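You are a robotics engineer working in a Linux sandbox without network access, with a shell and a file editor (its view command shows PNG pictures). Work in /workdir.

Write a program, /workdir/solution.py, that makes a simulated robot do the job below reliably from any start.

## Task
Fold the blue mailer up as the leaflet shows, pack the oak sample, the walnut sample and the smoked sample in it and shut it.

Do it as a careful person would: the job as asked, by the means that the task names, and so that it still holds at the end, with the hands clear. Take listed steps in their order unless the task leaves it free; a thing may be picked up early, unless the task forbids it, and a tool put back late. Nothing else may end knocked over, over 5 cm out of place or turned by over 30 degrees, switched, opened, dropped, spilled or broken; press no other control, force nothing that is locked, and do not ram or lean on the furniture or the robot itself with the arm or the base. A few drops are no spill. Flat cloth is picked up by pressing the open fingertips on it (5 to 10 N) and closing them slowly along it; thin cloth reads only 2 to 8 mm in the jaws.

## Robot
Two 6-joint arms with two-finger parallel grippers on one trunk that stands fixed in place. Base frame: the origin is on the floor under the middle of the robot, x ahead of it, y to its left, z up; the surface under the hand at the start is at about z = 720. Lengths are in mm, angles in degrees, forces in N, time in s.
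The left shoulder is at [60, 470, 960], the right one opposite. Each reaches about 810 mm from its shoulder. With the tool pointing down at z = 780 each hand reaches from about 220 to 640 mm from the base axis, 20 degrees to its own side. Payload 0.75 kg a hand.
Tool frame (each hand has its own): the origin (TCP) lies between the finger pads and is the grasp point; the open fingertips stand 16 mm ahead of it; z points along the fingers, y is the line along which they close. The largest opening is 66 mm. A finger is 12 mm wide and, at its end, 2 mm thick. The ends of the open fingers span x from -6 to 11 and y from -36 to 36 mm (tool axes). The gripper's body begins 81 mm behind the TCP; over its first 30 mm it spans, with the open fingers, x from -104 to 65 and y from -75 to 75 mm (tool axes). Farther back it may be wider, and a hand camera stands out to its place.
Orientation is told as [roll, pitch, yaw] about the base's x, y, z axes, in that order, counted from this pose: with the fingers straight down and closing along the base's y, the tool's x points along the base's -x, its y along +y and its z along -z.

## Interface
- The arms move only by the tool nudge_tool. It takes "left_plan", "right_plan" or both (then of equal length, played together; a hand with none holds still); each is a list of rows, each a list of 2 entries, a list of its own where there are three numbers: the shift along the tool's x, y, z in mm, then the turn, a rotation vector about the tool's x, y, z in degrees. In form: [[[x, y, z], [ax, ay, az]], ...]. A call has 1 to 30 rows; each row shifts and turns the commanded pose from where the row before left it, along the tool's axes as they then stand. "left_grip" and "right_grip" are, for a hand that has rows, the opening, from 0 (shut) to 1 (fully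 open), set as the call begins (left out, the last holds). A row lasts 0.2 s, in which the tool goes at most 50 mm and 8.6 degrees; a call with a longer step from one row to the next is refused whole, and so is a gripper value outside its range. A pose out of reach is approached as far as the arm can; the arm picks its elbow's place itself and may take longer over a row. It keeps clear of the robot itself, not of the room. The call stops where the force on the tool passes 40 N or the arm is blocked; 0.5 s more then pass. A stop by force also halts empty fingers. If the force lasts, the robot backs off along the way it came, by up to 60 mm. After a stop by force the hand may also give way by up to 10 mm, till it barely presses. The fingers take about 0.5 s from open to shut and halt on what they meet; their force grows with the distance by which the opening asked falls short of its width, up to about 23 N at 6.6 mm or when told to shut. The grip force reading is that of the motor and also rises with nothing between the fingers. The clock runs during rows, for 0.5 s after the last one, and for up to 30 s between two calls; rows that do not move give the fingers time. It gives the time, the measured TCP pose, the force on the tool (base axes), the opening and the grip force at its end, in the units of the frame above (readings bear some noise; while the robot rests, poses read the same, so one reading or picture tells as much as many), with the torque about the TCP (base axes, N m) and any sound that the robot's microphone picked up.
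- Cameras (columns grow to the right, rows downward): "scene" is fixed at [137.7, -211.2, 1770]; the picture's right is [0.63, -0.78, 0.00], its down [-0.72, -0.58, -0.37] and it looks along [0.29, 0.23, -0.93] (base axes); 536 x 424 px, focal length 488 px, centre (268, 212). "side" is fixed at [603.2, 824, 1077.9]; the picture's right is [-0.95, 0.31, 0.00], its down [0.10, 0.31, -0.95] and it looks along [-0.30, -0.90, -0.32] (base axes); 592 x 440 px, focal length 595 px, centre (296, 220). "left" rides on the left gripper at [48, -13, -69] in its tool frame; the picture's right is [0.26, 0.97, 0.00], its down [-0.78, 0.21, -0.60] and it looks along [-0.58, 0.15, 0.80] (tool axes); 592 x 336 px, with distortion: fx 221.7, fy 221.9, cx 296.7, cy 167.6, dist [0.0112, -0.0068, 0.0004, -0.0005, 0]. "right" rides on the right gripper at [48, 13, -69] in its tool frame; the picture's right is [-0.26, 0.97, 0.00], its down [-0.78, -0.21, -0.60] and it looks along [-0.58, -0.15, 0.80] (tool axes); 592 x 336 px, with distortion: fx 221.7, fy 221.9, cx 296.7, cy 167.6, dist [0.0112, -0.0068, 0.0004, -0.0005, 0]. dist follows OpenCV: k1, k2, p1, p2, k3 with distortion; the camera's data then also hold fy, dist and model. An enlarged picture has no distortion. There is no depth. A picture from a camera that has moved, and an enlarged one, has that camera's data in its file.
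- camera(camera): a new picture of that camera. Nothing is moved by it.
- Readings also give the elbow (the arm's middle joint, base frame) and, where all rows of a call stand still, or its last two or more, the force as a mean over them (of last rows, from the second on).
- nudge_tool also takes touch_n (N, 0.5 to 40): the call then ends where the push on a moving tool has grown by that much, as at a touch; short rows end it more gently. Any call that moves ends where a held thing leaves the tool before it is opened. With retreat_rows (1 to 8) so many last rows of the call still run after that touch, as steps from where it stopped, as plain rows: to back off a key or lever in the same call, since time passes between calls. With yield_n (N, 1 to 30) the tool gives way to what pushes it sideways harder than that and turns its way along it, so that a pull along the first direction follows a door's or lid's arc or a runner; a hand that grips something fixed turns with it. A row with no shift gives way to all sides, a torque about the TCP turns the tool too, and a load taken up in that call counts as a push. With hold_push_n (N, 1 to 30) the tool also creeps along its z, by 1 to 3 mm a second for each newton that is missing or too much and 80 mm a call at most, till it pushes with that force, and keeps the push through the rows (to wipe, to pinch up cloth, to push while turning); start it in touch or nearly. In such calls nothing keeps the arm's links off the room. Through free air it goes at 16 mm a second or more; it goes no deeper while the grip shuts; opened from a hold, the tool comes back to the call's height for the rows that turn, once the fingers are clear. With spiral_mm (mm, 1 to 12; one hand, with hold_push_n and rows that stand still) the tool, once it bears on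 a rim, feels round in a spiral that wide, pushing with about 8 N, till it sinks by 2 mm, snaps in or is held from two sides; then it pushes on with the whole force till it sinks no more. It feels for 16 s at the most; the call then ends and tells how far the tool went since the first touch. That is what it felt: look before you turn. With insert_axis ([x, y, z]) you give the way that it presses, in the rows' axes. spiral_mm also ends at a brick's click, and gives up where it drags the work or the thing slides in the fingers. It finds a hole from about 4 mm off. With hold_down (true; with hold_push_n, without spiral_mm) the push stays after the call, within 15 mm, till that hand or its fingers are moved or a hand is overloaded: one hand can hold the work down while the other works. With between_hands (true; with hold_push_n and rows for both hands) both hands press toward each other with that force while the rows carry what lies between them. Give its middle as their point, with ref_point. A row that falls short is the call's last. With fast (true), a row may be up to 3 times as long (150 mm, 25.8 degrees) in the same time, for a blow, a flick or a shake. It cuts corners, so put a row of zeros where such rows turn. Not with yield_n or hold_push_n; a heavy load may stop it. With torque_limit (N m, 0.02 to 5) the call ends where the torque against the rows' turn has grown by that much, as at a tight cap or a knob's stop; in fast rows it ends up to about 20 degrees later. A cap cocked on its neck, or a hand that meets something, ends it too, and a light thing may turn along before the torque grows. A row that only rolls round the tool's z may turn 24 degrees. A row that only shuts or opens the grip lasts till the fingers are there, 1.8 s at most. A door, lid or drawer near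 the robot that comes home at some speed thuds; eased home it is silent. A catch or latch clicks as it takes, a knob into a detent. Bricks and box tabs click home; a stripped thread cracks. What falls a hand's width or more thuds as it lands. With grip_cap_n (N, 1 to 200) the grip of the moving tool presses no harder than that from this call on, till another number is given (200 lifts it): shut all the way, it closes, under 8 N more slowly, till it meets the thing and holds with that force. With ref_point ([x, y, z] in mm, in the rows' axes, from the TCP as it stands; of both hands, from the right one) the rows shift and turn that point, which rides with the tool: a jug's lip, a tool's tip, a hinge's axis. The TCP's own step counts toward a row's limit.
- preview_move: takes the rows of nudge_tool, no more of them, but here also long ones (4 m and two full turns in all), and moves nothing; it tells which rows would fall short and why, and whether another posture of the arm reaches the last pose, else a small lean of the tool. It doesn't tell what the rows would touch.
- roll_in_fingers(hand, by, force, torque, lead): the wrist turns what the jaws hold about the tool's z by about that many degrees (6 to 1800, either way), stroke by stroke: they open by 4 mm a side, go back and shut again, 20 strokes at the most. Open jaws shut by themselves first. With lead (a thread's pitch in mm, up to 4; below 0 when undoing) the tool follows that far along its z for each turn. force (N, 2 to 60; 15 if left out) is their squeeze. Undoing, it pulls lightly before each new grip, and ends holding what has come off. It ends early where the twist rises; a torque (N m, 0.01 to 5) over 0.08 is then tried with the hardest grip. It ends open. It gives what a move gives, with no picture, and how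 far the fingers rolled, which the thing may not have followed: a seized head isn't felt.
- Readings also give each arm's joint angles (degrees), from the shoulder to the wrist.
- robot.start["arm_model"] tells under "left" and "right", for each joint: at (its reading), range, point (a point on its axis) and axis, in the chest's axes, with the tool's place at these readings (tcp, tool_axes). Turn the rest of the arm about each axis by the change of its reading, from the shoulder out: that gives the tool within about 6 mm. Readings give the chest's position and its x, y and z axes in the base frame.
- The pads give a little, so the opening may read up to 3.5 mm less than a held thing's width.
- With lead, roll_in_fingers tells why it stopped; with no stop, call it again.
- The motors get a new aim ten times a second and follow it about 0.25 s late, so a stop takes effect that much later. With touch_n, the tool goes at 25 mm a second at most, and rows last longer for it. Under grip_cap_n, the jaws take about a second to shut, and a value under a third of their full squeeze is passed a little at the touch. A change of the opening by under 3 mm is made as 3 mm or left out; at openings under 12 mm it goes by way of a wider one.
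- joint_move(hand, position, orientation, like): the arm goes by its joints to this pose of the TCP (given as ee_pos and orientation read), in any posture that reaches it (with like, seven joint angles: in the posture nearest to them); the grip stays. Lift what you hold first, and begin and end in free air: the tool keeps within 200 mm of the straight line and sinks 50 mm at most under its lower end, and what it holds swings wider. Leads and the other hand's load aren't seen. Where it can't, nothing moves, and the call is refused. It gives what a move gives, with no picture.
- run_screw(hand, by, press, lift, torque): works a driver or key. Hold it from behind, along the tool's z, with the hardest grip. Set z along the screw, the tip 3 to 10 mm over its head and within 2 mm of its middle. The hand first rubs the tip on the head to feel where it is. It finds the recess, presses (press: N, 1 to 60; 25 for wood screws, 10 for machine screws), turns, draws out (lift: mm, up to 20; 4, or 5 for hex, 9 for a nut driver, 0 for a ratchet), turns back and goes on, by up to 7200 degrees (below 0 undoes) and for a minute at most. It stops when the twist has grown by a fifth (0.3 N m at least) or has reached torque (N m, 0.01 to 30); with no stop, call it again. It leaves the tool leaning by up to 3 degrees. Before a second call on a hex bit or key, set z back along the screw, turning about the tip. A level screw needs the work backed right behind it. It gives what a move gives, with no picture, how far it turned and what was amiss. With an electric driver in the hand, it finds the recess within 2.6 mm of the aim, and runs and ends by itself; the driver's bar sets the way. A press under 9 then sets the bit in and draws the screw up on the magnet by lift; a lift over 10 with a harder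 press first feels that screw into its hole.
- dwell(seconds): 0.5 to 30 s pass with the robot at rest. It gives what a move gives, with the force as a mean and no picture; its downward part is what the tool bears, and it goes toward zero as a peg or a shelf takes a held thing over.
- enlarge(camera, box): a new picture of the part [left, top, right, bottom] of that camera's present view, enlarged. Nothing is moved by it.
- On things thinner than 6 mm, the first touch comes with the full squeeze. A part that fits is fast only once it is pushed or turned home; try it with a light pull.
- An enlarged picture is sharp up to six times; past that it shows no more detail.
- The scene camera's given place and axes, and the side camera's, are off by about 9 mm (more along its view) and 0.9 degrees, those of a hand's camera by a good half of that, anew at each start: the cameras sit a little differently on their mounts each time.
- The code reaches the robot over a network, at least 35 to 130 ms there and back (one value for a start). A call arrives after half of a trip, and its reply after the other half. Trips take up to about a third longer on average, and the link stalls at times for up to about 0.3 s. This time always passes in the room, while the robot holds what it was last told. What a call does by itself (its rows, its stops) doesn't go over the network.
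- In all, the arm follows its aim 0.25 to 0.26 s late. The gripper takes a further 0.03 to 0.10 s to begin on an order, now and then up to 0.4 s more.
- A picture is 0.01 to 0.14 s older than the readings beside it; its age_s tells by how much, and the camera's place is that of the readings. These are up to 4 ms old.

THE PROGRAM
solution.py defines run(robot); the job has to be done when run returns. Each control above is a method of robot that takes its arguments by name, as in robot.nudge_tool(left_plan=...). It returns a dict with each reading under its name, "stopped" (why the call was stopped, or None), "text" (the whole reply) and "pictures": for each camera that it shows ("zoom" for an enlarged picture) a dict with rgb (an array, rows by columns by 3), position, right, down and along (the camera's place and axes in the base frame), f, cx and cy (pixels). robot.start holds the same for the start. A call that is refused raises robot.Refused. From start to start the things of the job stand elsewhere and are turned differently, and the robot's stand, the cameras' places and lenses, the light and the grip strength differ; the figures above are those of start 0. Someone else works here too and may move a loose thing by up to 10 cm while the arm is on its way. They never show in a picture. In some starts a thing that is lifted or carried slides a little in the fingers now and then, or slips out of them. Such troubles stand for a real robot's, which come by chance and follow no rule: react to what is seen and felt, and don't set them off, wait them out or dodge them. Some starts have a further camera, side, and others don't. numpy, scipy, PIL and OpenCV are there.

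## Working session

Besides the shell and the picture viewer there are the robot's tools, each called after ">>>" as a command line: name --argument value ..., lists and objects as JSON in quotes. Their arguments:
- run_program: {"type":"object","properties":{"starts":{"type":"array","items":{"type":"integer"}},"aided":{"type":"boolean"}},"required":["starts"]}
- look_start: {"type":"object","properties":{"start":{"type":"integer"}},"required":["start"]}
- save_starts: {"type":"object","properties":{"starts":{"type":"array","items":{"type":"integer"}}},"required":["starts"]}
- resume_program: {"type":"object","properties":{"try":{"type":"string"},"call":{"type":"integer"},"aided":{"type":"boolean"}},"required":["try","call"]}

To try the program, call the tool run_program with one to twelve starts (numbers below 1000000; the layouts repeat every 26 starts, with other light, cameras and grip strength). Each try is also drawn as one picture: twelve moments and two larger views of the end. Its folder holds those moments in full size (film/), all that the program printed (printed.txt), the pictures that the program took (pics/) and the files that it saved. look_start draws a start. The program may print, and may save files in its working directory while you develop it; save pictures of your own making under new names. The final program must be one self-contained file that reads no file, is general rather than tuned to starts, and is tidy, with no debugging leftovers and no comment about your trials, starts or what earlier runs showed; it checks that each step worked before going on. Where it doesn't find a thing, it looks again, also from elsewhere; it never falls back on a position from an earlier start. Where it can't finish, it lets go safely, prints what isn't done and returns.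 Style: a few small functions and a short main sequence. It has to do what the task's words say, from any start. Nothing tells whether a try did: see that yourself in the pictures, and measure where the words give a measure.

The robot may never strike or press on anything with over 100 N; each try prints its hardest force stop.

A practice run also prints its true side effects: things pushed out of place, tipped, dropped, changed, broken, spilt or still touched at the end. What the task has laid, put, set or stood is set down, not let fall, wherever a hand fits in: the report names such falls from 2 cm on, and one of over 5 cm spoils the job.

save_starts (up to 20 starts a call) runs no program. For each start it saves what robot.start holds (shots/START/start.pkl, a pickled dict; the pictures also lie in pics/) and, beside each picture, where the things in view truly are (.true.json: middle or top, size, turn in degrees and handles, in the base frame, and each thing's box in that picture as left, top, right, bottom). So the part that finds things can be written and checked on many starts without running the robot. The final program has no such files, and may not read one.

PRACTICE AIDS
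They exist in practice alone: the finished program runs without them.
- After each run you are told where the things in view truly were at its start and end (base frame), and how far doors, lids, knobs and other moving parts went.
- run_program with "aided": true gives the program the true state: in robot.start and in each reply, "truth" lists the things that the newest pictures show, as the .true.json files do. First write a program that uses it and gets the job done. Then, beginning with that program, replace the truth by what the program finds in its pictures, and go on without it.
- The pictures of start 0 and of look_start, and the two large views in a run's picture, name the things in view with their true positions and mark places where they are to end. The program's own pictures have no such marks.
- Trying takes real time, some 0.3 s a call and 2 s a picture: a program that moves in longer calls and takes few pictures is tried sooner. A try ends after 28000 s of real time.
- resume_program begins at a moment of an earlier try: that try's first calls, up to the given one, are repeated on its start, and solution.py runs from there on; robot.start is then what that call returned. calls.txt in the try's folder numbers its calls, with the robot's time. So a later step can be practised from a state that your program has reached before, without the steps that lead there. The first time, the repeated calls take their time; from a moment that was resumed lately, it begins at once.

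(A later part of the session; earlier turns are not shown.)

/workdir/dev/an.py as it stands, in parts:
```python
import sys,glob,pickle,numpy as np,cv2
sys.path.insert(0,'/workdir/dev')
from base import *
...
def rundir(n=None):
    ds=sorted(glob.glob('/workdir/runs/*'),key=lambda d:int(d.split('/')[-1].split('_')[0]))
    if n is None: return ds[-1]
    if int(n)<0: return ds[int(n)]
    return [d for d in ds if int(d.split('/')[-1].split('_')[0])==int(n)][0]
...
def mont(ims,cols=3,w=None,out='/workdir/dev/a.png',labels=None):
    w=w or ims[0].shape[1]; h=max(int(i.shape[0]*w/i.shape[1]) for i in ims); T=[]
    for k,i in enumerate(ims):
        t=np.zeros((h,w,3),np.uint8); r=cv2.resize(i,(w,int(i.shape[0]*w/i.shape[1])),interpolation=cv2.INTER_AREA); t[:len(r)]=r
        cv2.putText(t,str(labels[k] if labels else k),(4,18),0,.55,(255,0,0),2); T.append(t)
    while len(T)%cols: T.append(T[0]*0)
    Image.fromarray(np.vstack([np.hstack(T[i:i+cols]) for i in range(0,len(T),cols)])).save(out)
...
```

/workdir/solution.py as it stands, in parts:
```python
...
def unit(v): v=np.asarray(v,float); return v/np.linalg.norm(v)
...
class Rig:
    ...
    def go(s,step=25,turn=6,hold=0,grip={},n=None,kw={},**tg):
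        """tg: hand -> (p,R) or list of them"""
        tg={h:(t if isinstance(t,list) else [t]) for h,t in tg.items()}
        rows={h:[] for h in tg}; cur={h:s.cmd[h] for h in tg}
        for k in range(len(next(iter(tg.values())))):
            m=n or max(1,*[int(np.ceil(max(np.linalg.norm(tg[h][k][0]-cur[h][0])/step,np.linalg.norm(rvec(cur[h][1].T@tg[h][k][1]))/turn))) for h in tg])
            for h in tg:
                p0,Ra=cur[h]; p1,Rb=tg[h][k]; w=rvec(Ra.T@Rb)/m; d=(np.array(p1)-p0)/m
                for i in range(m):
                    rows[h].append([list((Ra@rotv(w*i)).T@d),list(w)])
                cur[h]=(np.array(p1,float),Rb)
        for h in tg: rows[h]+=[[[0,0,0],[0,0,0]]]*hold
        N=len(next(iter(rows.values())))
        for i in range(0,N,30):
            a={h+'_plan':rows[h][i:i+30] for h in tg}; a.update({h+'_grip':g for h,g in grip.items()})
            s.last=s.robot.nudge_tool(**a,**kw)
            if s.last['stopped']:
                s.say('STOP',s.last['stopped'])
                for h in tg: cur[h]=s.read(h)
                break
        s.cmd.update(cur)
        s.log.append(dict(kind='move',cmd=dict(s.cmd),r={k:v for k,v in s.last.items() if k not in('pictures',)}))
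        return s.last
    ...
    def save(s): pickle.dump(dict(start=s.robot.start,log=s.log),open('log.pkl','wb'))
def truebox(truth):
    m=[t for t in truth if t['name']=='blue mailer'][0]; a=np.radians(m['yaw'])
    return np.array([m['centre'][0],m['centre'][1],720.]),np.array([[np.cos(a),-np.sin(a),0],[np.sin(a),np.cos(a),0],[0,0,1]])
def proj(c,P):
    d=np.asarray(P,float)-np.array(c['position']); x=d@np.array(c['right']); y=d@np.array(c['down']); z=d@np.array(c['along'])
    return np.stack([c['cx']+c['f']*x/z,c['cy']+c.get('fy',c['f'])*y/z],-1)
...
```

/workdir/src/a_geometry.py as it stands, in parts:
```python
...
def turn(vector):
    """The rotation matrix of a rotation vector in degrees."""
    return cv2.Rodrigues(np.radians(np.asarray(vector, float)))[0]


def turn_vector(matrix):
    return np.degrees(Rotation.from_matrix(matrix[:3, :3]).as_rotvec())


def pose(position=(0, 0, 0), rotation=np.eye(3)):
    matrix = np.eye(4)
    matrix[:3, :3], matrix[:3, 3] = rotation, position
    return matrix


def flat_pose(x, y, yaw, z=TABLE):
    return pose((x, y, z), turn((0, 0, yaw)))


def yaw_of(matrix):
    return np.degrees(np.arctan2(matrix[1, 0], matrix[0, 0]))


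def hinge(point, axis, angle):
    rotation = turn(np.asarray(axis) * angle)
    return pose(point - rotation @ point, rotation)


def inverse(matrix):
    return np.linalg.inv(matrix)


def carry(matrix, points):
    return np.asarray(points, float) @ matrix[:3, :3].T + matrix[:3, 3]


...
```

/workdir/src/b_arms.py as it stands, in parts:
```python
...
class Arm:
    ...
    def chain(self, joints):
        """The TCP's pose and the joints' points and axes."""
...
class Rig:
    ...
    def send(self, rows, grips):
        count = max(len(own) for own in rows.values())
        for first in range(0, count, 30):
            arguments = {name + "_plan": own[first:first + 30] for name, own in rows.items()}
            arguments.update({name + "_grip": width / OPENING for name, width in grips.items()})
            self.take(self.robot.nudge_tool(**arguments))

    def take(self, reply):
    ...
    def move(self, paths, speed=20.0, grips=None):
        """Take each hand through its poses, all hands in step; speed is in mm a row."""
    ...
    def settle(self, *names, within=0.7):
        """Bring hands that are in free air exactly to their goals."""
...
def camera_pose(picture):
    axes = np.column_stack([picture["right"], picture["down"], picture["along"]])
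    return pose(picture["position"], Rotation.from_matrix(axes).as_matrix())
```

```bash
cd /workdir; cat > src/c_card.py <<'E'

# ---------------------------------------------------------------- the mailer's shape

def across(half):
    """A whole outline from its right half."""
    return half + [(-u, v) for u, v in half[::-1]]


def lengthwise(half):
    """A whole outline from its far half."""
    return [(u, -v) for u, v in half] + half[::-1]


def cut_panels():
    """name: (parent, a point of the crease, the way the panel lies from it, outline), all in the flat blank."""
    ear = [(85, 54.5), (128.7, 54.5), (132.3, 58), (132.3, 94.5), (107, 108.5), (85, 110.3)]
    wing = [(77, 115), (86.5, 116.5), (104, 126), (117, 139.6), (129.3, 157), (129.3, 188), (77, 206)]
    panels = {
        "floor": (None, (0, 0), (0, 1), across([(88.2, -51.5), (88.2, 51.5)])),
        "front": ("floor", (0, -51.5), (0, -1), across([(4, -103), (10.7, -112.8), (85, -112.8), (85, -51.5)])),
        "back": ("floor", (0, 51.5), (0, 1), across([(85, 51.5), (85, 112.4)])),
        "lid": ("back", (0, 112.4), (0, 1), across([(77, 112.4), (77, 212)])),
        "tuck": ("lid", (0, 212), (0, 1), across([(72.5, 212), (72.5, 249), (70, 259), (62.5, 266.5), (52.5, 269)])),
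    }
    for hand, side in HANDS.items():
        for name, parent, crease, outline in (
                ("front ear", "front", 85, [(u, -v) for u, v in ear[::-1]]),
                ("back ear", "back", 85, ear),
                ("wing", "lid", 77, wing),
                ("outer", "floor", 88.2, lengthwise([(88.2, 52), (149.3, 53)])),
                ("top", hand + " outer", 149.3, lengthwise([(149.3, 49.3), (156.1, 49)])),
                ("inner", hand + " top", 156.1, lengthwise([(156.1, 49), (215, 46)]))):
            panels[f"{hand} {name}"] = (parent, (side * crease, 0), (side, 0),
                                        [(side * u, v) for u, v in outline][::side])
    return {name: (parent, np.array([*point, CARD / 2]), np.array([*way, 0.0]), np.array(outline, float))
            for name, (parent, point, way, outline) in panels.items()}


PANELS = cut_panels()


def rim_samples(name, spacing=4.0):
    """Points round a panel's outline, with their outward normals."""
    outline, samples = PANELS[name][3], []
    for a, b in zip(outline, np.roll(outline, -1, axis=0)):
        count, way = int(np.linalg.norm(b - a) // spacing), unit(b - a)
        samples += [(*(a + (b - a) * (step + 0.5) / count), 0, way[1], -way[0], 0) for step in range(count)]
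    return np.array(samples)


RIMS = {name: rim_samples(name) for name in PANELS}


class Mailer:
    """Where the mailer stands and how far each crease is folded."""

    def __init__(self, place, folds=None):
        self.place = place
        self.folds = dict.fromkeys(list(PANELS)[1:], 0.0) | (folds or {})

    def bent(self, folds):
        return Mailer(self.place, self.folds | folds)

    def frames(self):
        """For each panel, the matrix that takes points of the flat blank to the base frame."""
        frames = {"floor": self.place}
        for name, angle in self.folds.items():
            parent, point, way, _ = PANELS[name]
            frames[name] = frames[parent] @ hinge(point, (way[1], -way[0], 0), angle)
        return frames

    def covers(self, eye, points):
        """How far from the eye each ray through a point first meets card, as a share of the way to the point."""
        nearest = np.full(len(points), np.inf)
        for name, frame in self.frames().items():
            start, ends = carry(inverse(frame), eye), carry(inverse(frame), points)
            share = ((CARD if start[2] > CARD / 2 else 0) - start[2]) / (ends[:, 2] - start[2] + 1e-9)
            hits = (start + share[:, None] * (ends - start))[:, :2]
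            outline = PANELS[name][3]
            a, b = outline[:, None], np.roll(outline, -1, axis=0)[:, None]
            spans = (a[..., 1] > hits[:, 1]) != (b[..., 1] > hits[:, 1])
            crossing = a[..., 0] + (hits[:, 1] - a[..., 1]) * (b - a)[..., 0] / ((b - a)[..., 1] + 1e-9)
            inside = (spans & (crossing > hits[:, 0])).sum(axis=0) % 2 == 1
            nearest = np.where(inside & (share > 0), np.minimum(nearest, share), nearest)
        return nearest

E
cat > src/d_vision.py <<'E'

# ---------------------------------------------------------------- seeing

def block(xs, ys, zs):
    return np.array([(x, y, z) for x in xs for y in ys for z in zs], float)


BEAM = block((0, 182), (-560, 560), (820, 880))


def hand_hulls(width):
    """Convex parts of a hand, from its fingertips: the two fingers first."""
    fingers = [np.vstack([block((-6, 6), (0, 2), (0,)), block((-24, 25), (0, 27), (-50,)),
                          block((-30, 32), (3, 32), (-62, -97))]) * (1, side, 1) + (0, side * width / 2, 0)
               for side in (-1, 1)]
    return fingers + [block((-27, 27), (-75, 75), (-97, -122)), block((-30, 25), (-25, 25), (-122, -200)),
                      block((-108, -30), (-24, 24), (-105, -165)), block((27, 63), (-25, 25), (-72, -115))]


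def arm_hulls(arm):
    """Convex parts of a whole arm in the base frame."""
    points = arm.chain(arm.joints + arm.offset)[1]
    links = [np.vstack([points[a] + block(*[(-size, size)] * 3), points[b] + block(*[(-size, size)] * 3)])
             for a, b, size in ((1, 2, 70), (2, 3, 40), (3, 4, 32))]
    return [carry(arm.tip(), hull) for hull in hand_hulls(arm.width)] + links


class View:
    """A picture without distortion, with the true place of its camera and a mask of what the robot hides."""

    def __init__(self, picture, camera, hulls=(), margin=4):
        self.focal = np.array([picture["f"], picture.get("fy", picture["f"])])
        self.centre = np.array([picture["cx"], picture["cy"]]) - 0.5
        self.camera = camera
        rgb = picture["rgb"]
        if "dist" in picture:
            matrix = np.array([[self.focal[0], 0, self.centre[0]], [0, self.focal[1], self.centre[1]], [0, 0, 1]])
            rgb = cv2.undistort(rgb, matrix, np.array(picture["dist"]))
        self.rgb = rgb.astype(np.float32)
        self.blue = self.rgb[..., 2] - self.rgb[..., 0]
        self.hidden = np.zeros(self.blue.shape, np.uint8)
        for hull in hulls:
            self.hide(hull)
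        self.hidden = cv2.dilate(self.hidden, np.ones((2 * margin + 1,) * 2, np.uint8))

    def hide(self, hull):
        shares = np.linspace(0, 1, 12)[:, None, None, None]
        points = (hull[:, None] * shares + hull * (1 - shares)).reshape(-1, 3)
        points = points[carry(inverse(self.camera), points)[:, 2] > 8]
        if len(points) > 2:
            cv2.fillConvexPoly(self.hidden, cv2.convexHull(self.pixels(points).astype(np.int32)), 1)

    def pixels(self, points, camera=None):
        local = carry(inverse(self.camera if camera is None else camera), points)
        return self.centre + self.focal * local[..., :2] / np.maximum(local[..., 2:], 1)

    def sample(self, image, pixels, outside=0):
        pixels = pixels.astype(np.float32)
        return cv2.remap(image, pixels[..., 0], pixels[..., 1], cv2.INTER_LINEAR, borderValue=(outside,) * 4)

    def blueness(self):
        """From 0 for grey things to 1 for the card, whatever the light's colour."""
        ratio = cv2.GaussianBlur(self.blue / (self.rgb[..., 2] + self.rgb[..., 0] + 40), (0, 0), 0.7)
        grey = np.clip(np.percentile(ratio, 25), -0.08, 0.08)
        return np.clip((ratio - grey - 0.05) / 0.08, 0, 1)


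class Edges:
    """Points of the mailer's outline that a view should show, matched to the edges of the blue in it."""

    def __init__(self, view, mailer, reach):
        self.view, eye = view, view.camera[:3, 3]
        self.flat, points, normals = {}, [], []
        for name, frame in mailer.frames().items():
            face = CARD if carry(inverse(frame), eye)[2] > CARD / 2 else 0
            self.flat[name] = RIMS[name][:, :3] + (0, 0, face)
            points.append(carry(frame, self.flat[name]))
            normals.append(RIMS[name][:, 3:] @ frame[:3, :3].T)
        points, normals = np.vstack(points), np.vstack(normals)
        along = np.vstack([np.cross(RIMS[name][:, 3:], (0, 0, 1)) @ frame[:3, :3].T
                           for name, frame in mailer.frames().items()])
        pixels = view.pixels(points)
        way = view.pixels(points + along) - pixels
        self.normals = way[:, ::-1] * (1, -1) / (np.linalg.norm(way, axis=1, keepdims=True) + 1e-9)
        self.normals *= np.sign(((view.pixels(points + normals) - pixels) * self.normals).sum(axis=1, keepdims=True))
        depth = carry(inverse(view.camera), points)[:, 2]
        self.scale = np.maximum(depth, 20) / view.focal[0]
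        outward = (self.normals @ view.camera[:3, :2].T) * np.maximum(2 * self.scale, 4)[:, None]
        shown = ((depth > 25) & (view.sample(view.hidden, pixels[None], 1)[0] == 0)
                 & (mailer.covers(eye, points - 0.3 * normals) > 0.985) & np.isinf(mailer.covers(eye, points + outward)))
        offsets, strength = self.search(pixels, reach / self.scale)
        self.shown, self.found = shown, shown & (strength > 7)
        self.targets = pixels + offsets[:, None] * self.normals

    def search(self, pixels, reach):
        reach = np.clip(reach, 2, 60)[:, None]
        steps = np.arange(-reach.max() - 4, reach.max() + 4, 0.5)
        lines = pixels[:, None] + steps[:, None] * self.normals[:, None]
        fall = -2 * ndimage.gaussian_filter1d(self.view.sample(self.view.blue, lines, np.nan), 2.5, axis=1, order=1)
        fall = np.nan_to_num(fall) * (self.view.sample(self.view.hidden, lines, 1) == 0)
        peaks = (fall > np.roll(fall, 1, axis=1)) & (fall >= np.roll(fall, -1, axis=1)) & (np.abs(steps) <= reach)
        best = (peaks * fall * np.exp(-0.5 * (steps / reach) ** 2)).argmax(axis=1).clip(1, len(steps) - 2)
        before, peak, after = (fall[np.arange(len(best)), best + shift] for shift in (-1, 0, 1))
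        fine = np.clip((before - after) / (2 * (before - 2 * peak + after) - 1e-6), -1, 1)
        return steps[best] + 0.5 * fine, np.where((before > 0) & (after > 0) & (best > 1), 2 * peak, 0)

    def misses(self, frames, camera=None):
        """How far, in mm, each matched point lies from its edge."""
        points = np.vstack([carry(frames[name], flat) for name, flat in self.flat.items()])[self.found]
        offsets = self.view.pixels(points, camera) - self.targets[self.found]
        return (offsets * self.normals[self.found]).sum(axis=1) * self.scale[self.found]

    def agreement(self, frames):
        """The share of the outline in view that lies on an edge."""
        return (np.abs(self.misses(frames)) < np.maximum(1.5, self.scale[self.found])).sum() / max(self.shown.sum(), 1)


def robust(misses, scale):
    return misses / np.sqrt(1 + np.abs(misses) / scale + (misses / scale) ** 2 / 4) / scale


def shifted(matrix, change, pivot):
    """A pose shifted by change[:3] and turned about the pivot by change[3:]."""
    return pose(change[:3]) @ hinge(pivot, change[3:], 1) @ matrix


def locate_camera(view, mailer, pivot, slack):
    """Move a view's camera till it sees the mailer's outline where the picture has it. Tells how well it does."""
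    first, change, frames = view.camera, np.zeros(6), mailer.frames()
    prior = np.repeat(slack, 3)
    for reach in np.geomspace(3 * slack[0], 2, 7):
        edges = Edges(view, mailer, reach)
        change = least_squares(lambda x: np.r_[robust(edges.misses(frames, shifted(first, x, pivot)), reach / 4),
                                               x / prior], change, max_nfev=8).x
        view.camera = shifted(first, change, pivot)
    return edges.agreement(frames) if edges.found.sum() > 40 else 0.0


def table_map(view, image, height, step):
    """An image as seen from straight above on a level plane, and the base x, y of each of its pixels."""
    grid = np.dstack(np.meshgrid(np.arange(0, 900, step), np.arange(-700, 700, step)))
    pixels = view.pixels(np.dstack([grid, np.full(grid.shape[:2], height)]))
    return view.sample(image, pixels), view.sample(view.hidden, pixels, 1) == 0, grid


def find_blank(view, step=4.0):
    """Where the flat blank lies in a view from above, and how well the blue fits it (0 to 1)."""
    blue, seen, grid = table_map(view, view.blueness(), TABLE + CARD, step)
    evidence = np.pad((2 * blue - 1) * seen, 75).astype(np.float32)
    best = (-np.inf,)
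    for yaw in range(-180, 180, 3):
        shape = np.zeros((151, 151), np.float32)
        for *_, outline in PANELS.values():
            cv2.fillPoly(shape, [np.round(outline @ turn((0, 0, yaw))[:2, :2].T / step + 75).astype(np.int32)], 1)
        _, score, _, (column, row) = cv2.minMaxLoc(cv2.matchTemplate(evidence, shape, cv2.TM_CCORR))
        best = max(best, (score / shape.sum(), *grid[row, column], yaw))
    return Mailer(flat_pose(*best[1:])), best[0]


def finger_corners(view, arm):
    """The pixels of the open fingertips' inner corners on the camera's side, seen against the blue card."""
    blue = cv2.GaussianBlur(view.rgb[..., 2], (0, 0), 1)
    corners = []
    for side in (-1, 1):
        column, row = view.pixels(carry(arm.tip(), (6, side * arm.width / 2, 0))).astype(int)
        left, top = max(column - 75, 0), max(row - 75, 0)
        patch = blue[top:row + 75, left:column + 75].astype(np.uint8)
        labels, _ = ndimage.label(patch < cv2.threshold(patch, 0, 255, cv2.THRESH_OTSU)[0])
        rows, columns = np.nonzero(labels == np.bincount(labels.ravel(), minlength=2)[1:].argmax() + 1)
        lead = -0.6 * side * columns - 0.8 * rows
        foremost = lead > lead.max() - 0.7
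        corners.append((left + columns[foremost].mean(), top + rows[foremost].mean()))
    return np.array(corners)

E
cat > src/e_eyes.py <<'E'

# ---------------------------------------------------------------- knowing where things are

def aimed(position, lean=0.0, toward=0.0, twist=0.0):
    """A fingertip pose in the mailer's frame, for the right hand.

    Upright and untwisted, the fingers close along v with the camera on the right. The hand then leans by
    `lean` in the direction `toward` (0: right, 90: toward the lid).
    """
    axis = turn((0, 0, toward)) @ (0, 1, 0)
    return pose(position, turn(axis * lean) @ turn((0, 0, twist)) @ np.diag([1.0, -1, -1]))


def for_hand(name, matrix):
    """A right hand's pose in the mailer's frame, mirrored if it is for the left."""
    return matrix if name == "right" else np.diag([-1.0, 1, 1, 1]) @ matrix @ np.diag([1.0, -1, 1, 1])


class Eyes:
    """Calibrates the arms and cameras on the mailer, and keeps track of it."""

    def __init__(self, rig):
        self.rig = rig
        self.scene = camera_pose(rig.robot.start["pictures"]["scene"])
        self.mailer = None
        self.sightings = []
        self.tips_seen = {}

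    def view(self, camera, box=None):
        picture = self.rig.picture(camera, box)
        arms = self.rig.arms
        hulls = [BEAM] + [hull for arm in arms.values() if arm.name != camera for hull in arm_hulls(arm)]
        if camera == "scene":
            return View(picture, self.scene, hulls, margin=int(picture["f"] / 90))
        arm = arms[camera]
        return View(picture, arm.tip() @ inverse(TIP) @ arm.mount, hulls + arm_hulls(arm)[:2])

    def find_fingertips(self, name):
        """Measure where the open fingertips stand before the hand's camera."""
        arm = self.rig.arms[name]
        view = self.view(name, (166, 36, 426, 186))
        pixels = finger_corners(view, arm)
        corners = carry(TIP, [(6, side * arm.width / 2, 0) for side in (-1, 1)])
        centre = corners.mean(axis=0)

        def misses(change):
            seen = view.pixels(corners, shifted(arm.mount, change, centre))
            return np.r_[(seen - pixels).ravel(), change[:3] / 20, change[3:]]

        fit = least_squares(misses, np.zeros(6))
        if np.linalg.norm(fit.x[:3]) > 28 or np.abs(fit.fun).max() > 3:
            return False
        arm.mount = shifted(arm.mount, fit.x, centre)
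        return True

    def sight(self, name, slack):
        """Note where a hand truly stands over the mailer, for the calibration."""
        arm = self.rig.arms[name]
        view = self.view(name)
        if locate_camera(view, self.mailer, arm.tip()[:3, 3], slack) < 0.7:
            return False
        self.sightings.append((name, arm.joints.copy(), inverse(self.mailer.place) @ view.camera))
        return True

    def calibrate(self):
        """Fit the joints' offsets and the mailer's place to all sightings."""
        arms, place = self.rig.arms, self.mailer.place
        start = np.array([*place[:2, 3], yaw_of(place)])

        def misses(x):
            offsets = dict(zip(arms, x[3:].reshape(2, 6)))
            result = [(x[:3] - start) / (8, 8, 2), x[3:] / np.tile((1.5, 0.5, 0.5, 3, 3, 3), 2)]
            for name, joints, seen in self.sightings:
                model = arms[name].chain(joints + offsets[name])[0] @ TIP
                truth = flat_pose(*x[:3]) @ seen @ inverse(arms[name].mount) @ TIP
                result += [(truth[:3, 3] - model[:3, 3]) / 0.7, turn_vector(truth[:3, :3] @ model[:3, :3].T) / 0.5]
            return np.concatenate(result)

        fit = least_squares(misses, np.r_[start, np.ravel([arm.offset for arm in arms.values()])], loss="soft_l1")
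        self.mailer.place = flat_pose(*fit.x[:3])
        for arm, offset in zip(arms.values(), fit.x[3:].reshape(2, 6)):
            arm.offset = offset
        return fit.fun[15:].reshape(-1, 6)

E
cat > dev/hook.py <<'E'

# ---- dev hooks
import pickle, os
from PIL import Image as _Image
_out=open('log.txt','w'); _n=[0]; _LOG=[]
def say(*a):
    with np.printoptions(precision=1,suppress=True,linewidth=200): print(*a,file=_out,flush=True)
class Spy:
    def __init__(s,r): s._r=r; s.start=r.start; s.Refused=r.Refused; s.truth={}; s.calls=0; s.note(r.start)
    def note(s,r):
        s.fresh=[t['name'] for t in r.get('truth') or []]
        for t in r.get('truth') or []: s.truth[t['name']]=t
    def __getattr__(s,k):
        def f(**kw):
            r=getattr(s._r,k)(**kw); s.calls+=1; s.note(r)
            t=[l for l in r.get('text','').split('\n') if l and not l.startswith(('left_','right_','chest','clock','left joints','right joints'))]
            if t and k not in('camera','enlarge'): say('   #%d'%s.calls,*t)
            return r
        return f
    def angles(s):
        return ' '.join('%s=%.0f'%(''.join(w[0] for w in n.split()[2:]) if len(n.split())>3 else n.split()[2],s.truth[n]['now']) for n in sorted(s.fresh) if 'now' in s.truth[n] and abs(s.truth[n]['now'])>.6)
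    def place(s):
        t=s.truth['blue mailer']; return flat_pose(t['centre'][0],t['centre'][1],t['yaw'])
def overlay(view,mailer=None,reach=4):
    im=view.rgb.astype(np.uint8).copy()
    cs,_=cv2.findContours(view.hidden,cv2.RETR_LIST,cv2.CHAIN_APPROX_NONE); cv2.drawContours(im,cs,-1,(255,0,255),1)
    if mailer is not None:
        e=Edges(view,mailer,reach); fr=mailer.frames(); P=view.pixels(np.vstack([carry(fr[n],f) for n,f in e.flat.items()]))
        for p,sh,fo in zip(P,e.shown,e.found):
            if sh: cv2.circle(im,tuple((p*16).astype(int)),14,(0,255,0) if fo else (255,0,0),-1,cv2.LINE_AA,4)
    return im
def keep(im,tag):
    _n[0]+=1; _Image.fromarray(im).save('v%03d_%s.jpg'%(_n[0],tag.replace(' ','_')),quality=92)
def snap(rig,mailer,tag,half=150,cams=('side',),at=(0,0,50)):
    for cam in cams:
        if cam in HANDS: keep(rig.picture(cam)['rgb'],tag); continue
        p=rig.robot.start['pictures'][cam] if cam in rig.robot.start.get('pictures',{}) else rig.pics[cam]
        v=View(p,camera_pose(p)); P=carry(mailer.place,at); q=v.pixels(P); H,W=p['rgb'].shape[:2]
        h=min(half*p['f']/np.linalg.norm(P-p['position']),H/2); w=h*W/H; x=np.clip(q[0],w,W-w); y=np.clip(q[1],h,H-h)
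        keep(rig.picture(cam,[x-w,y-h,x+w,y+h])['rgb'],tag)
    say('#%d'%rig.robot.calls,tag,rig.robot.angles(),'box',[rig.robot.truth['blue mailer'][k] for k in('centre','yaw','tilt')] if 'blue mailer' in rig.robot.fresh else '')
E
cat > dev/e3.py <<'E'

def park(rig):
    rig.move({n:flat_pose(340,0,-90)@for_hand(n,aimed((330,0,200),twist=-45)) for n in HANDS},speed=40)
def calib(rig,eyes):
    park(rig)
    v=eyes.view('scene'); eyes.mailer,score=find_blank(v); say('blank',eyes.mailer.place[:2,3],yaw_of(eyes.mailer.place),score)
    keep(overlay(v,eyes.mailer),'scene')
    for name in HANDS:
        arm=rig.arms[name]; first=True
        for p in (aimed((60,10,130),twist=-45),aimed((40,10,55),twist=-45),aimed((100,30,70),twist=0),aimed((110,30,70),30,0,0),aimed((150,20,70),45,0,0),aimed((110,30,80),30,0,-60),aimed((80,30,90),20,60,-80),aimed((60,0,70),twist=-90)):
            rig.move({name:eyes.mailer.place@for_hand(name,p)},speed=30); rig.settle(name)
            if not first and name not in eyes.tips_seen:
                m=arm.mount[:3,3].copy(); eyes.tips_seen[name]=eyes.find_fingertips(name); say('tips',eyes.tips_seen,arm.mount[:3,3]-m)
            ok=eyes.sight(name,(15,4) if first else (5,2)); r=eyes.calibrate(); first=False
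            say(name,ok,'res',r[-1]*.7,'settled',arm.tip()[:3,3]-arm.aim()[:3,3])
            keep(overlay(eyes.view(name),eyes.mailer),name)
        say('offset',arm.offset*10,'lag',arm.lag.ravel()*10)
        park(rig)
    say(r*.7); say(eyes.mailer.place[:2,3],yaw_of(eyes.mailer.place))
def run(robot):
    rig=Rig(Spy(robot)); eyes=Eyes(rig); calib(rig,eyes)
E
cat > dev/build.sh <<'E'
#!/bin/bash
cd /workdir; cat src/*.py dev/hook.py "$@" > solution.py; python3 -m py_compile solution.py
E
chmod +x dev/build.sh; dev/build.sh dev/e3.py
cat > dev/show.py <<'E'
# usage: show.py run cols width [indices or slices]
import sys; sys.path.insert(0,'/workdir/dev')
from an import *
d=rundir(sys.argv[1]); fs=sorted(glob.glob(d+'/v*.jpg'))
sel=[]
for a in sys.argv[4:]:
    if ':' in a: sel+=fs[slice(*[int(x) if x else None for x in a.split(':')])]
    elif a.lstrip('-').isdigit(): sel.append(fs[int(a)])
    else: sel+=[f for f in fs if a in f.split('/')[-1]]
sel=sel or fs
mont([np.array(Image.open(f)) for f in sel],int(sys.argv[2]),int(sys.argv[3]),labels=[str(fs.index(f))+' '+f.split('/')[-1][5:-4] for f in sel])
E
```

```text
(no output)
```

>>> run_program --starts '[25]'

```text
start 25: the program ran to its end; ended at 97 s after 113 calls; force stops 0; side effects: none; picture: runs/007_start25/film.png
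truly, at the start (base frame, mm): blue mailer middle [312.0, -28.0, 721.0], turned -84.0 degrees; oak sample middle [549.0, 376.0, 728.0], turned 162.0 degrees; blue mailer inside top [316.0, -27.0, 723.0], turned -84.0 degrees; walnut sample middle [514.0, 273.0, 728.0], turned 127.0 degrees; smoked sample middle [447.0, -216.0, 728.0], turned -90.0 degrees; blue mailer right outer wall middle [324.0, -146.0, 721.0], turned to -0.0 degrees (shut 90.0, open 0.0); blue mailer back wall middle [393.0, -19.0, 721.0], turned to -0.0 degrees (shut 90.0, open 0.0); blue mailer right back ear middle [403.0, -126.0, 721.0], turned to 0.0 degrees (shut 90.0, open 0.0); blue mailer right wall top middle [327.0, -180.0, 721.0], turned to -0.0 degrees (shut 90.0, open 0.0); blue mailer front wall middle [230.0, -36.0, 721.0], turned to 0.0 degrees (shut 90.0, open 0.0); blue mailer right front ear middle [242.0, -143.0, 721.0], turned to -0.0 degrees (shut 90.0, open 0.0); blue mailer right inner wall middle [330.0, -212.0, 721.0], turned to -0.0 degrees (shut 90.0, open 0.0); blue mailer lid middle [473.0, -11.0, 721.0], turned to -0.0 degrees (shut 90.0, open 0.0); blue mailer right lid wing middle [483.0, -110.0, 721.0], turned to 0.0 degrees (shut 90.0, open 0.0); blue mailer left inner wall middle [293.0, 157.0, 721.0], turned to -0.0 degrees (shut 90.0, open 0.0); blue mailer left back ear middle [381.0, 87.0, 721.0], turned to 0.0 degrees (shut 90.0, open 0.0)
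truly, at the end (base frame, mm): blue mailer middle [312.0, -28.0, 721.0], turned -84.0 degrees; oak sample middle [549.0, 376.0, 728.0], turned 162.0 degrees; blue mailer inside top [316.0, -27.0, 723.0], turned -84.0 degrees; walnut sample middle [514.0, 273.0, 728.0], turned 127.0 degrees; smoked sample middle [447.0, -216.0, 728.0], turned -90.0 degrees; blue mailer right inner wall middle [330.0, -212.0, 721.0], turned to -0.0 degrees (shut 90.0, open 0.0); brass wing nut middle [348.0, 468.0, 730.0], turned -20.0 degrees; blue mailer right wall top middle [327.0, -180.0, 721.0], turned to -0.0 degrees (shut 90.0, open 0.0); steel collar middle [423.0, 470.0, 725.0], turned 180.0 degrees; blue mailer left inner wall middle [293.0, 157.0, 721.0], turned to -0.0 degrees (shut 90.0, open 0.0); blue mailer right outer wall middle [324.0, -146.0, 721.0], turned to -0.0 degrees (shut 90.0, open 0.0); blue mailer left wall top middle [296.0, 125.0, 721.0], turned to -0.0 degrees (shut 90.0, open 0.0); blue mailer right front ear middle [242.0, -143.0, 721.0], turned to -0.0 degrees (shut 90.0, open 0.0); blue mailer right back ear middle [403.0, -126.0, 721.0], turned to 0.0 degrees (shut 90.0, open 0.0); end disc middle [348.0, 540.0, 726.0], turned 180.0 degrees; six-sided core middle [508.0, 535.0, 798.0], turned -90.0 degrees
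truly, parts that move: blue mailer right outer wall turns from 90 (shut) to 0 (open) degrees: -0 at the start, -0 to -0 on the way, -0 at the end; blue mailer back wall turns from 90 (shut) to 0 (open) degrees: -0 at the start, -0 to -0 on the way, -0 at the end; blue mailer right back ear turns from 90 (shut) to 0 (open) degrees: 0 at the start, 0 to 0 on the way, 0 at the end; blue mailer right wall top turns from 90 (shut) to 0 (open) degrees: -0 at the start, -0 to -0 on the way, -0 at the end; blue mailer front wall turns from 90 (shut) to 0 (open) degrees: 0 at the start, 0 to 0 on the way, 0 at the end; blue mailer right front ear turns from 90 (shut) to 0 (open) degrees: -0 at the start, -0 to -0 on the way, -0 at the end; blue mailer right inner wall turns from 90 (shut) to 0 (open) degrees: -0 at the start, -0 to -0 on the way, -0 at the end; blue mailer lid turns from 90 (shut) to 0 (open) degrees: -0 at the start, -0 to -0 on the way, -0 at the end
```

```bash
cd /workdir; cat $(ls -d runs/* | tail -1)/log.txt; python3 dev/show.py -1 3 500 0:9
```

```text
blank [304. -24.] -84.0 0.9676307
left True res [-0.  -0.  -0.1 -0.  -0.1  0.1] settled [0.7 1.  0.2]
tips {'left': True} [-4.5 -4.   4.6]
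left True res [-0.1  0.3 -0.2 -0.1 -0.1  0. ] settled [-2.1  2.9 -3. ]
left True res [ 0.6  0.4  0.  -0.  -0.   0.1] settled [ 0.3 -0.6  0.1]
left True res [0.  0.5 0.7 0.3 0.4 0.1] settled [0.1 0.3 2.4]
left True res [0.2 0.3 0.6 0.3 0.3 0.1] settled [-0.3  0.2 -0.2]
left True res [ 0.4  0.3  0.7  0.3  0.3 -0.1] settled [-0.1  0.9 -2. ]
left True res [-0.4 -0.2 -0.   0.2 -0.2 -0.2] settled [ 0.7  1.  -0.3]
left True res [ 0.   0.3 -0.7  0.1 -0.2 -0.2] settled [ 1.7 -3.4  3.2]
offset [ 0.6 -1.7  2.2  7.7 -3.5 32.7] lag [ 4.7 11.3  7.  -3.   2.   3.9 -2.7 -5.2 -3.8 -7.9 -1.4 -1.8]
right True res [-0.  -0.1  0.1  0.2 -0.1  0. ] settled [-0.5 -1.4 -0.5]
tips {'left': True, 'right': True} [-0.5  4.5 -3. ]
right True res [ 0.4 -0.2 -0.2  0.2 -0.1  0.1] settled [ 0.3  1.  -3. ]
right True res [ 0.5 -0.4  0.1  0.4  0.3  0.1] settled [-0.2 -0.4 -1.1]
right True res [ 0.1 -0.5  0.2  0.1  0.4 -0. ] settled [0.4 0.2 0.1]
right True res [ 0.3 -0.3  0.2  0.2  0.5  0.2] settled [ 1.2 -0.   1.1]
right True res [-0.2 -0.   1.2 -0.3  0.3  0.2] settled [ 0.2 -0.  -0.6]
right True res [ 0.1  0.1  0.1 -0.1 -0.4  0.2] settled [-0.1  0.1 -0.5]
right True res [ 0.  -0.2 -0.4 -0.2 -0.3  0.2] settled [ 0.8 -0.4  1. ]
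offset [ -6.1  -2.2   0.   20.4 -17.  -15.3] lag [ 3.5  9.8  0.6  0.6  1.7  0.7 -1.6 -4.  -6.   0.1  1.2 -1.5]
[[-0.1 -1.1  0.1  0.5 -0.2 -0. ]
 [ 0.  -0.2 -0.4  0.4 -0.2 -0. ]
 [ 0.2  0.2 -0.2  0.3 -0.2  0. ]
 [-0.3  0.2  0.6  0.3  0.2  0.1]
 [ 0.2  0.3  0.5  0.3  0.4  0. ]
 [ 0.5  0.3  0.9  0.2  0.3 -0.1]
 [-0.4 -0.2  0.   0.3 -0.2 -0.1]
 [-0.1  0.4 -0.7  0.  -0.3 -0.2]
 [-0.8  0.6  0.1 -0.6 -0.2 -0.1]
 [ 0.1  0.3 -0.4 -0.3 -0.3  0.1]
 [ 0.3 -0.1 -0.   0.1  0.3  0.1]
 [-0.1 -0.5  0.   0.1  0.3 -0.1]
 [ 0.3 -0.4  0.2  0.2  0.5  0.1]
 [-0.2 -0.   1.3 -0.3  0.3  0.1]
 [ 0.1  0.2  0.2 -0.  -0.4  0.1]
 [ 0.  -0.2 -0.4 -0.2 -0.3  0.2]]
[318.4 -24.7] -83.96113310104894
```

View /workdir/dev/a.png

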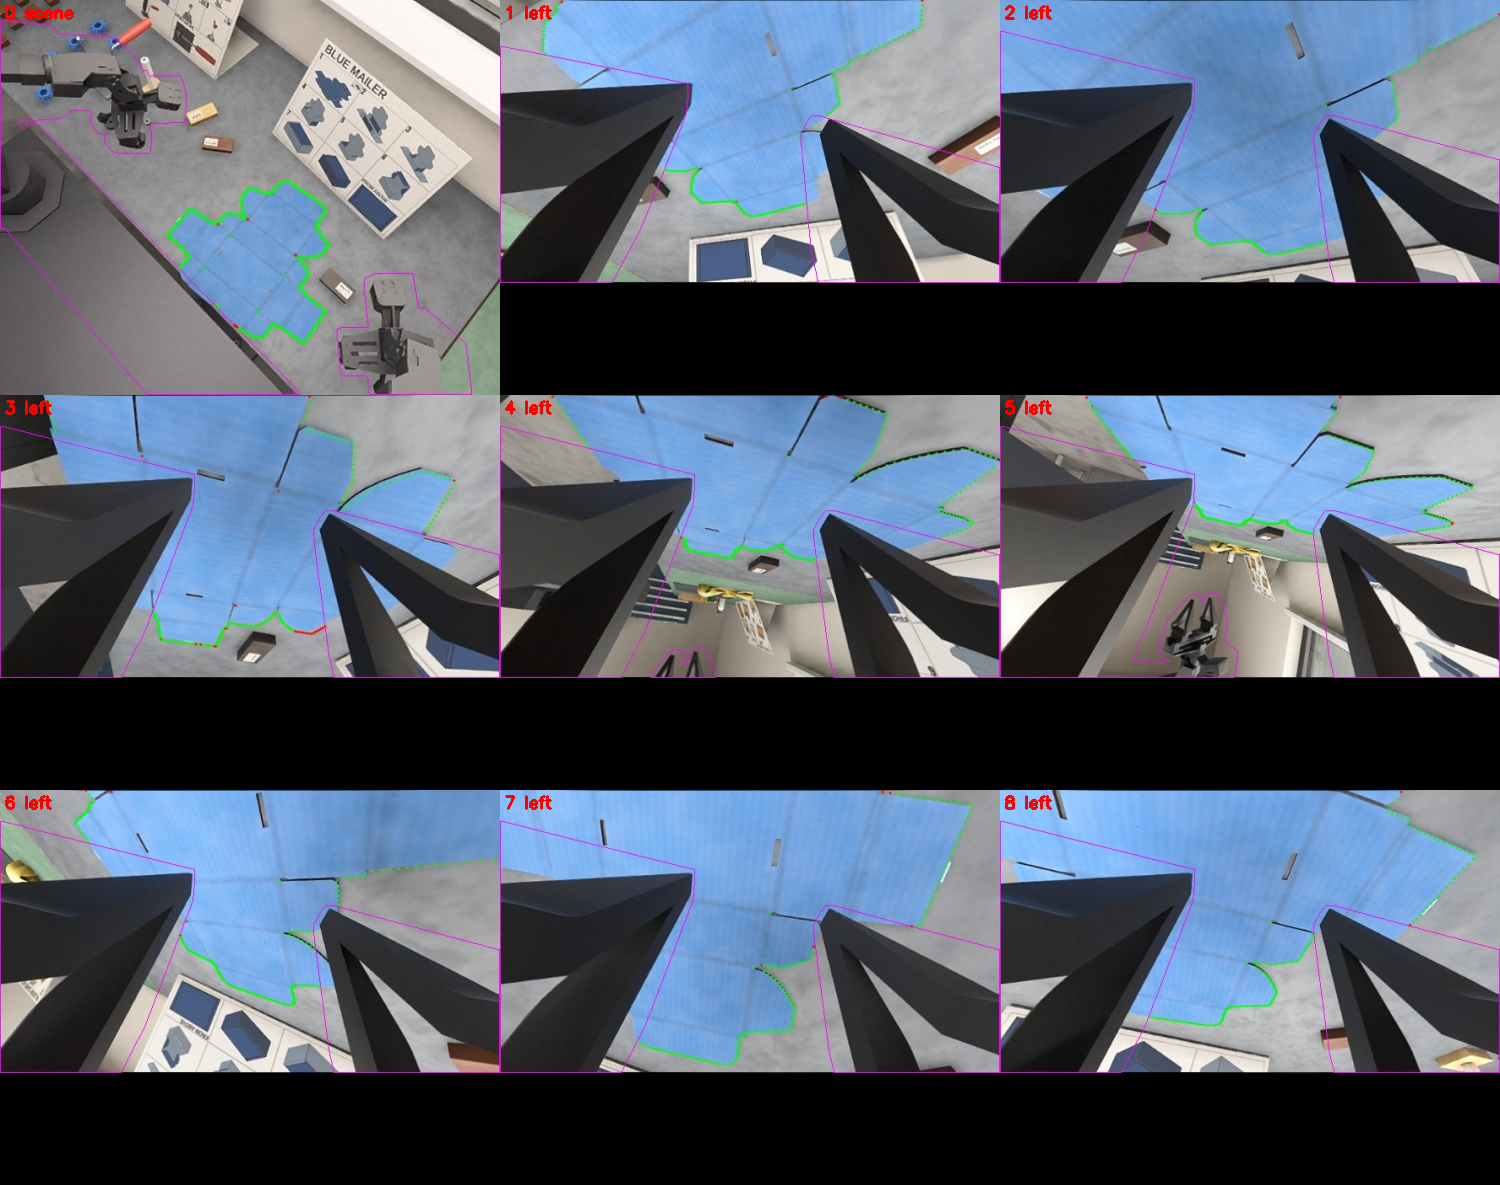

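```bash
cd /workdir; cat > dev/e4.py <<'E'

def run(robot):
    rig=Rig(Spy(robot)); arm=rig.arms['right']
    rig.move({'right':flat_pose(340,0,-90)@aimed((100,0,80),30)},speed=30)
    def cmd(q):
        step=inverse(arm.chain(arm.command)[0])@arm.chain(q)[0]; arm.command=q.copy()
        return [step[:3,3].tolist(),turn_vector(step).tolist()]
    def show(t):
        with np.printoptions(precision=2,suppress=True): print(t,'lag',arm.joints-arm.command,'q',arm.joints-q0,file=_out)
    q0=arm.command.copy(); q=q0.copy(); d=np.array([1,-1,1,1,1,1.])
    for sg in(1,-1):
        rows=[]
        for k in range(6): q=q+d*.5*sg; rows.append(cmd(q))
        rig.send({'right':rows},{}); show('move')
        for t in(.5,1,4): rig.take(rig.robot.dwell(seconds=t)); show('dwell%.1f'%t)
        for k in range(3): q=q+d*.1*sg; rig.send({'right':[cmd(q)]},{}); show('+.1')
        for k in range(8): q=q-d*.25*sg; rig.send({'right':[cmd(q)]},{}); show('-.25')
        q=q+d*1.5*sg; rig.send({'right':[cmd(q)]},{}); show('+1.5')
        q=q-d*1.5*sg; rig.send({'right':[cmd(q)]},{}); show('-1.5')
    T=arm.chain(q)[0]; rpy=Rotation.from_matrix(T[:3,:3]@np.diag([-1,1,-1])).as_euler('xyz',degrees=True)
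    rig.send({'right':[[[0,0,-20],[0,0,0]]]},{})
    rig.take(rig.robot.joint_move(hand='right',position=T[:3,3].tolist(),orientation=rpy.tolist())); show('jm')
    for sg in(1,-1):
        rows=[]
        for k in range(6): q=q+d*.5*sg; rows.append(cmd(q))
        rig.send({'right':rows},{}); show('move')
E
dev/build.sh dev/e4.py
```

```text
(no output)
```

>>> run_program --starts '[25]' --aided true

```text
start 25: the program ran to its end; ended at 49 s after 39 calls; force stops 0; side effects: none; picture: runs/008_start25/film.png
truly, at the start (base frame, mm): blue mailer middle [312.0, -28.0, 721.0], turned -84.0 degrees; oak sample middle [549.0, 376.0, 728.0], turned 162.0 degrees; blue mailer inside top [316.0, -27.0, 723.0], turned -84.0 degrees; walnut sample middle [514.0, 273.0, 728.0], turned 127.0 degrees; smoked sample middle [447.0, -216.0, 728.0], turned -90.0 degrees; blue mailer right outer wall middle [324.0, -146.0, 721.0], turned to -0.0 degrees (shut 90.0, open 0.0); blue mailer back wall middle [393.0, -19.0, 721.0], turned to -0.0 degrees (shut 90.0, open 0.0); blue mailer right back ear middle [403.0, -126.0, 721.0], turned to 0.0 degrees (shut 90.0, open 0.0); blue mailer right wall top middle [327.0, -180.0, 721.0], turned to -0.0 degrees (shut 90.0, open 0.0); blue mailer front wall middle [230.0, -36.0, 721.0], turned to 0.0 degrees (shut 90.0, open 0.0); blue mailer right front ear middle [242.0, -143.0, 721.0], turned to -0.0 degrees (shut 90.0, open 0.0); blue mailer right inner wall middle [330.0, -212.0, 721.0], turned to -0.0 degrees (shut 90.0, open 0.0); blue mailer lid middle [473.0, -11.0, 721.0], turned to -0.0 degrees (shut 90.0, open 0.0); blue mailer right lid wing middle [483.0, -110.0, 721.0], turned to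 0.0 degrees (shut 90.0, open 0.0); blue mailer left inner wall middle [293.0, 157.0, 721.0], turned to -0.0 degrees (shut 90.0, open 0.0); blue mailer left back ear middle [381.0, 87.0, 721.0], turned to 0.0 degrees (shut 90.0, open 0.0)
truly, at the end (base frame, mm): blue mailer middle [312.0, -28.0, 721.0], turned -84.0 degrees; oak sample middle [549.0, 376.0, 728.0], turned 162.0 degrees; blue mailer inside top [316.0, -27.0, 723.0], turned -84.0 degrees; walnut sample middle [514.0, 273.0, 728.0], turned 127.0 degrees; smoked sample middle [447.0, -216.0, 728.0], turned -90.0 degrees; blue mailer right outer wall middle [324.0, -146.0, 721.0], turned to -0.0 degrees (shut 90.0, open 0.0); blue mailer right wall top middle [327.0, -180.0, 721.0], turned to -0.0 degrees (shut 90.0, open 0.0); blue mailer right back ear middle [403.0, -126.0, 721.0], turned to 0.0 degrees (shut 90.0, open 0.0); blue mailer right front ear middle [242.0, -143.0, 721.0], turned to -0.0 degrees (shut 90.0, open 0.0); blue mailer right inner wall middle [330.0, -212.0, 721.0], turned to -0.0 degrees (shut 90.0, open 0.0); blue mailer back wall middle [393.0, -19.0, 721.0], turned to -0.0 degrees (shut 90.0, open 0.0); blue mailer front wall middle [230.0, -36.0, 721.0], turned to 0.0 degrees (shut 90.0, open 0.0); blue mailer right lid wing middle [483.0, -110.0, 721.0], turned to 0.0 degrees (shut 90.0, open 0.0); blue mailer lid middle [473.0, -11.0, 721.0], turned to -0.0 degrees (shut 90.0, open 0.0); blue mailer left back ear middle [381.0, 87.0, 721.0], turned to 0.0 degrees (shut 90.0, open 0.0); blue mailer left outer wall middle [300.0, 91.0, 721.0], turned to -0.0 degrees (shut 90.0, open 0.0)
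truly, parts that move: blue mailer right outer wall turns from 90 (shut) to 0 (open) degrees: -0 at the start, -0 to -0 on the way, -0 at the end; blue mailer back wall turns from 90 (shut) to 0 (open) degrees: -0 at the start, -0 to -0 on the way, -0 at the end; blue mailer right back ear turns from 90 (shut) to 0 (open) degrees: 0 at the start, 0 to 0 on the way, 0 at the end; blue mailer right wall top turns from 90 (shut) to 0 (open) degrees: -0 at the start, -0 to -0 on the way, -0 at the end; blue mailer front wall turns from 90 (shut) to 0 (open) degrees: 0 at the start, 0 to 0 on the way, 0 at the end; blue mailer right front ear turns from 90 (shut) to 0 (open) degrees: -0 at the start, -0 to -0 on the way, -0 at the end; blue mailer right inner wall turns from 90 (shut) to 0 (open) degrees: -0 at the start, -0 to -0 on the way, -0 at the end; blue mailer lid turns from 90 (shut) to 0 (open) degrees: -0 at the start, -0 to -0 on the way, -0 at the end
```

```bash
cd /workdir; cat $(ls -d runs/* | tail -1)/log.txt
```

```text
move lag [-0.06  0.55 -0.51 -0.34 -0.06 -0.16] q [ 2.94 -2.45  2.49  2.66  2.94  2.84]
dwell0.5 lag [-0.02  0.49 -0.41 -0.28 -0.16 -0.12] q [ 2.98 -2.51  2.59  2.72  2.84  2.88]
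dwell1.0 lag [-0.05  0.5  -0.42 -0.25 -0.05 -0.16] q [ 2.95 -2.5   2.58  2.75  2.95  2.84]
dwell4.0 lag [-0.04  0.37 -0.31 -0.28 -0.04 -0.11] q [ 2.96 -2.63  2.69  2.72  2.96  2.89]
+.1 lag [-0.06  0.38 -0.39 -0.44 -0.19  0.02] q [ 3.04 -2.72  2.71  2.66  2.91  3.12]
+.1 lag [-0.05  0.43 -0.26  0.6  -0.07 -0.64] q [ 3.15 -2.77  2.94  3.8   3.13  2.56]
+.1 lag [-0.17  0.49 -0.23  0.72 -0.13 -0.64] q [ 3.13 -2.81  3.07  4.02  3.17  2.66]
-.25 lag [ 0.08  0.2   0.04 -0.06  0.16  0.12] q [ 3.13 -2.85  3.09  2.99  3.21  3.17]
-.25 lag [ 0.28 -0.05  0.25  0.05  0.42  0.2 ] q [ 3.08 -2.85  3.05  2.85  3.22  3.  ]
-.25 lag [ 0.34 -0.28  0.34  0.14 -0.01 -0.15] q [ 2.89 -2.83  2.89  2.69  2.54  2.4 ]
-.25 lag [ 0.43 -0.52  0.52  0.6  -0.11 -0.11] q [ 2.73 -2.82  2.82  2.9   2.19  2.19]
-.25 lag [ 0.49 -0.64  0.27 -0.01  0.16  0.08] q [ 2.54 -2.69  2.32  2.04  2.21  2.13]
-.25 lag [ 0.37 -0.66  0.47  0.41  0.17 -0.03] q [ 2.17 -2.46  2.27  2.21  1.97  1.77]
-.25 lag [ 0.35 -0.62  0.23  0.08  0.36  0.13] q [ 1.9  -2.17  1.78  1.63  1.91  1.68]
-.25 lag [ 0.1  -0.6   0.33  0.37  0.34 -0.05] q [ 1.4  -1.9   1.63  1.67  1.64  1.25]
+1.5 lag [-0.13  0.65 -0.47  0.09 -0.18 -0.54] q [ 2.67 -2.15  2.33  2.89  2.62  2.26]
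-1.5 lag [ 0.12 -0.19  0.07  0.8   0.26 -0.2 ] q [ 1.42 -1.49  1.37  2.1   1.56  1.1 ]
move lag [ 0.28 -0.18 -0.1   0.12  0.21  0.04] q [-1.42  1.52 -1.8  -1.58 -1.49 -1.66]
dwell0.5 lag [ 0.29 -0.16 -0.13  0.09  0.12  0.07] q [-1.41  1.54 -1.83 -1.61 -1.58 -1.63]
dwell1.0 lag [ 0.31 -0.23 -0.08  0.05  0.02  0.13] q [-1.39  1.47 -1.78 -1.65 -1.68 -1.57]
dwell4.0 lag [ 0.24 -0.17 -0.14  0.26  0.05 -0.11] q [-1.46  1.53 -1.84 -1.44 -1.65 -1.81]
+.1 lag [ 0.34 -0.21 -0.11  0.36  0.16 -0.01] q [-1.46  1.59 -1.91 -1.44 -1.64 -1.81]
+.1 lag [ 0.31 -0.27  0.01  0.54  0.18 -0.11] q [-1.59  1.63 -1.89 -1.36 -1.72 -2.01]
+.1 lag [ 0.32 -0.34  0.01  0.15  0.28  0.17] q [-1.68  1.66 -1.99 -1.85 -1.72 -1.83]
-.25 lag [ 0.02 -0.08 -0.24 -0.07  0.25  0.03] q [-1.73  1.67 -1.99 -1.82 -1.5  -1.72]
-.25 lag [-0.16  0.12 -0.48 -0.15  0.29 -0.12] q [-1.66  1.62 -1.98 -1.65 -1.21 -1.62]
-.25 lag [-0.12  0.38 -0.69 -0.35  0.17 -0.17] q [-1.37  1.63 -1.94 -1.6  -1.08 -1.42]
-.25 lag [ 0.05  0.64 -0.61 -0.37 -0.11  0.15] q [-0.95  1.64 -1.61 -1.37 -1.11 -0.85]
-.25 lag [-0.14  0.72 -0.53  0.22 -0.1  -0.14] q [-0.89  1.47 -1.28 -0.53 -0.85 -0.89]
-.25 lag [-0.33  0.63 -0.43  0.43 -0.1  -0.57] q [-0.83  1.13 -0.93 -0.07 -0.6  -1.07]
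-.25 lag [-0.12  0.59 -0.43 -0.2   0.12  0.37] q [-0.37  0.84 -0.68 -0.45 -0.13  0.12]
-.25 lag [-0.15  0.8  -0.64 -0.21  0.01  0.19] q [-0.15  0.8  -0.64 -0.21  0.01  0.19]
+1.5 lag [ 0.31 -0.58  0.02 -0.02  0.75  0.69] q [-1.19  0.92 -1.48 -1.52 -0.75 -0.81]
-1.5 lag [ 0.03  0.66 -0.52 -0.26 -0.12  0.14] q [ 0.03  0.66 -0.52 -0.26 -0.12  0.14]
jm lag [-0.34  0.36  0.71  0.06  0.12 -0.18] q [-0.34  0.36  0.71  0.06  0.12 -0.18]
move lag [-0.32  1.54  0.07 -0.19 -0.22 -0.32] q [ 2.68 -1.46  3.07  2.81  2.78  2.68]
move lag [ 0.13  0.66  0.5  -0.15  0.31  0.48] q [ 0.13  0.66  0.5  -0.15  0.31  0.48]
```

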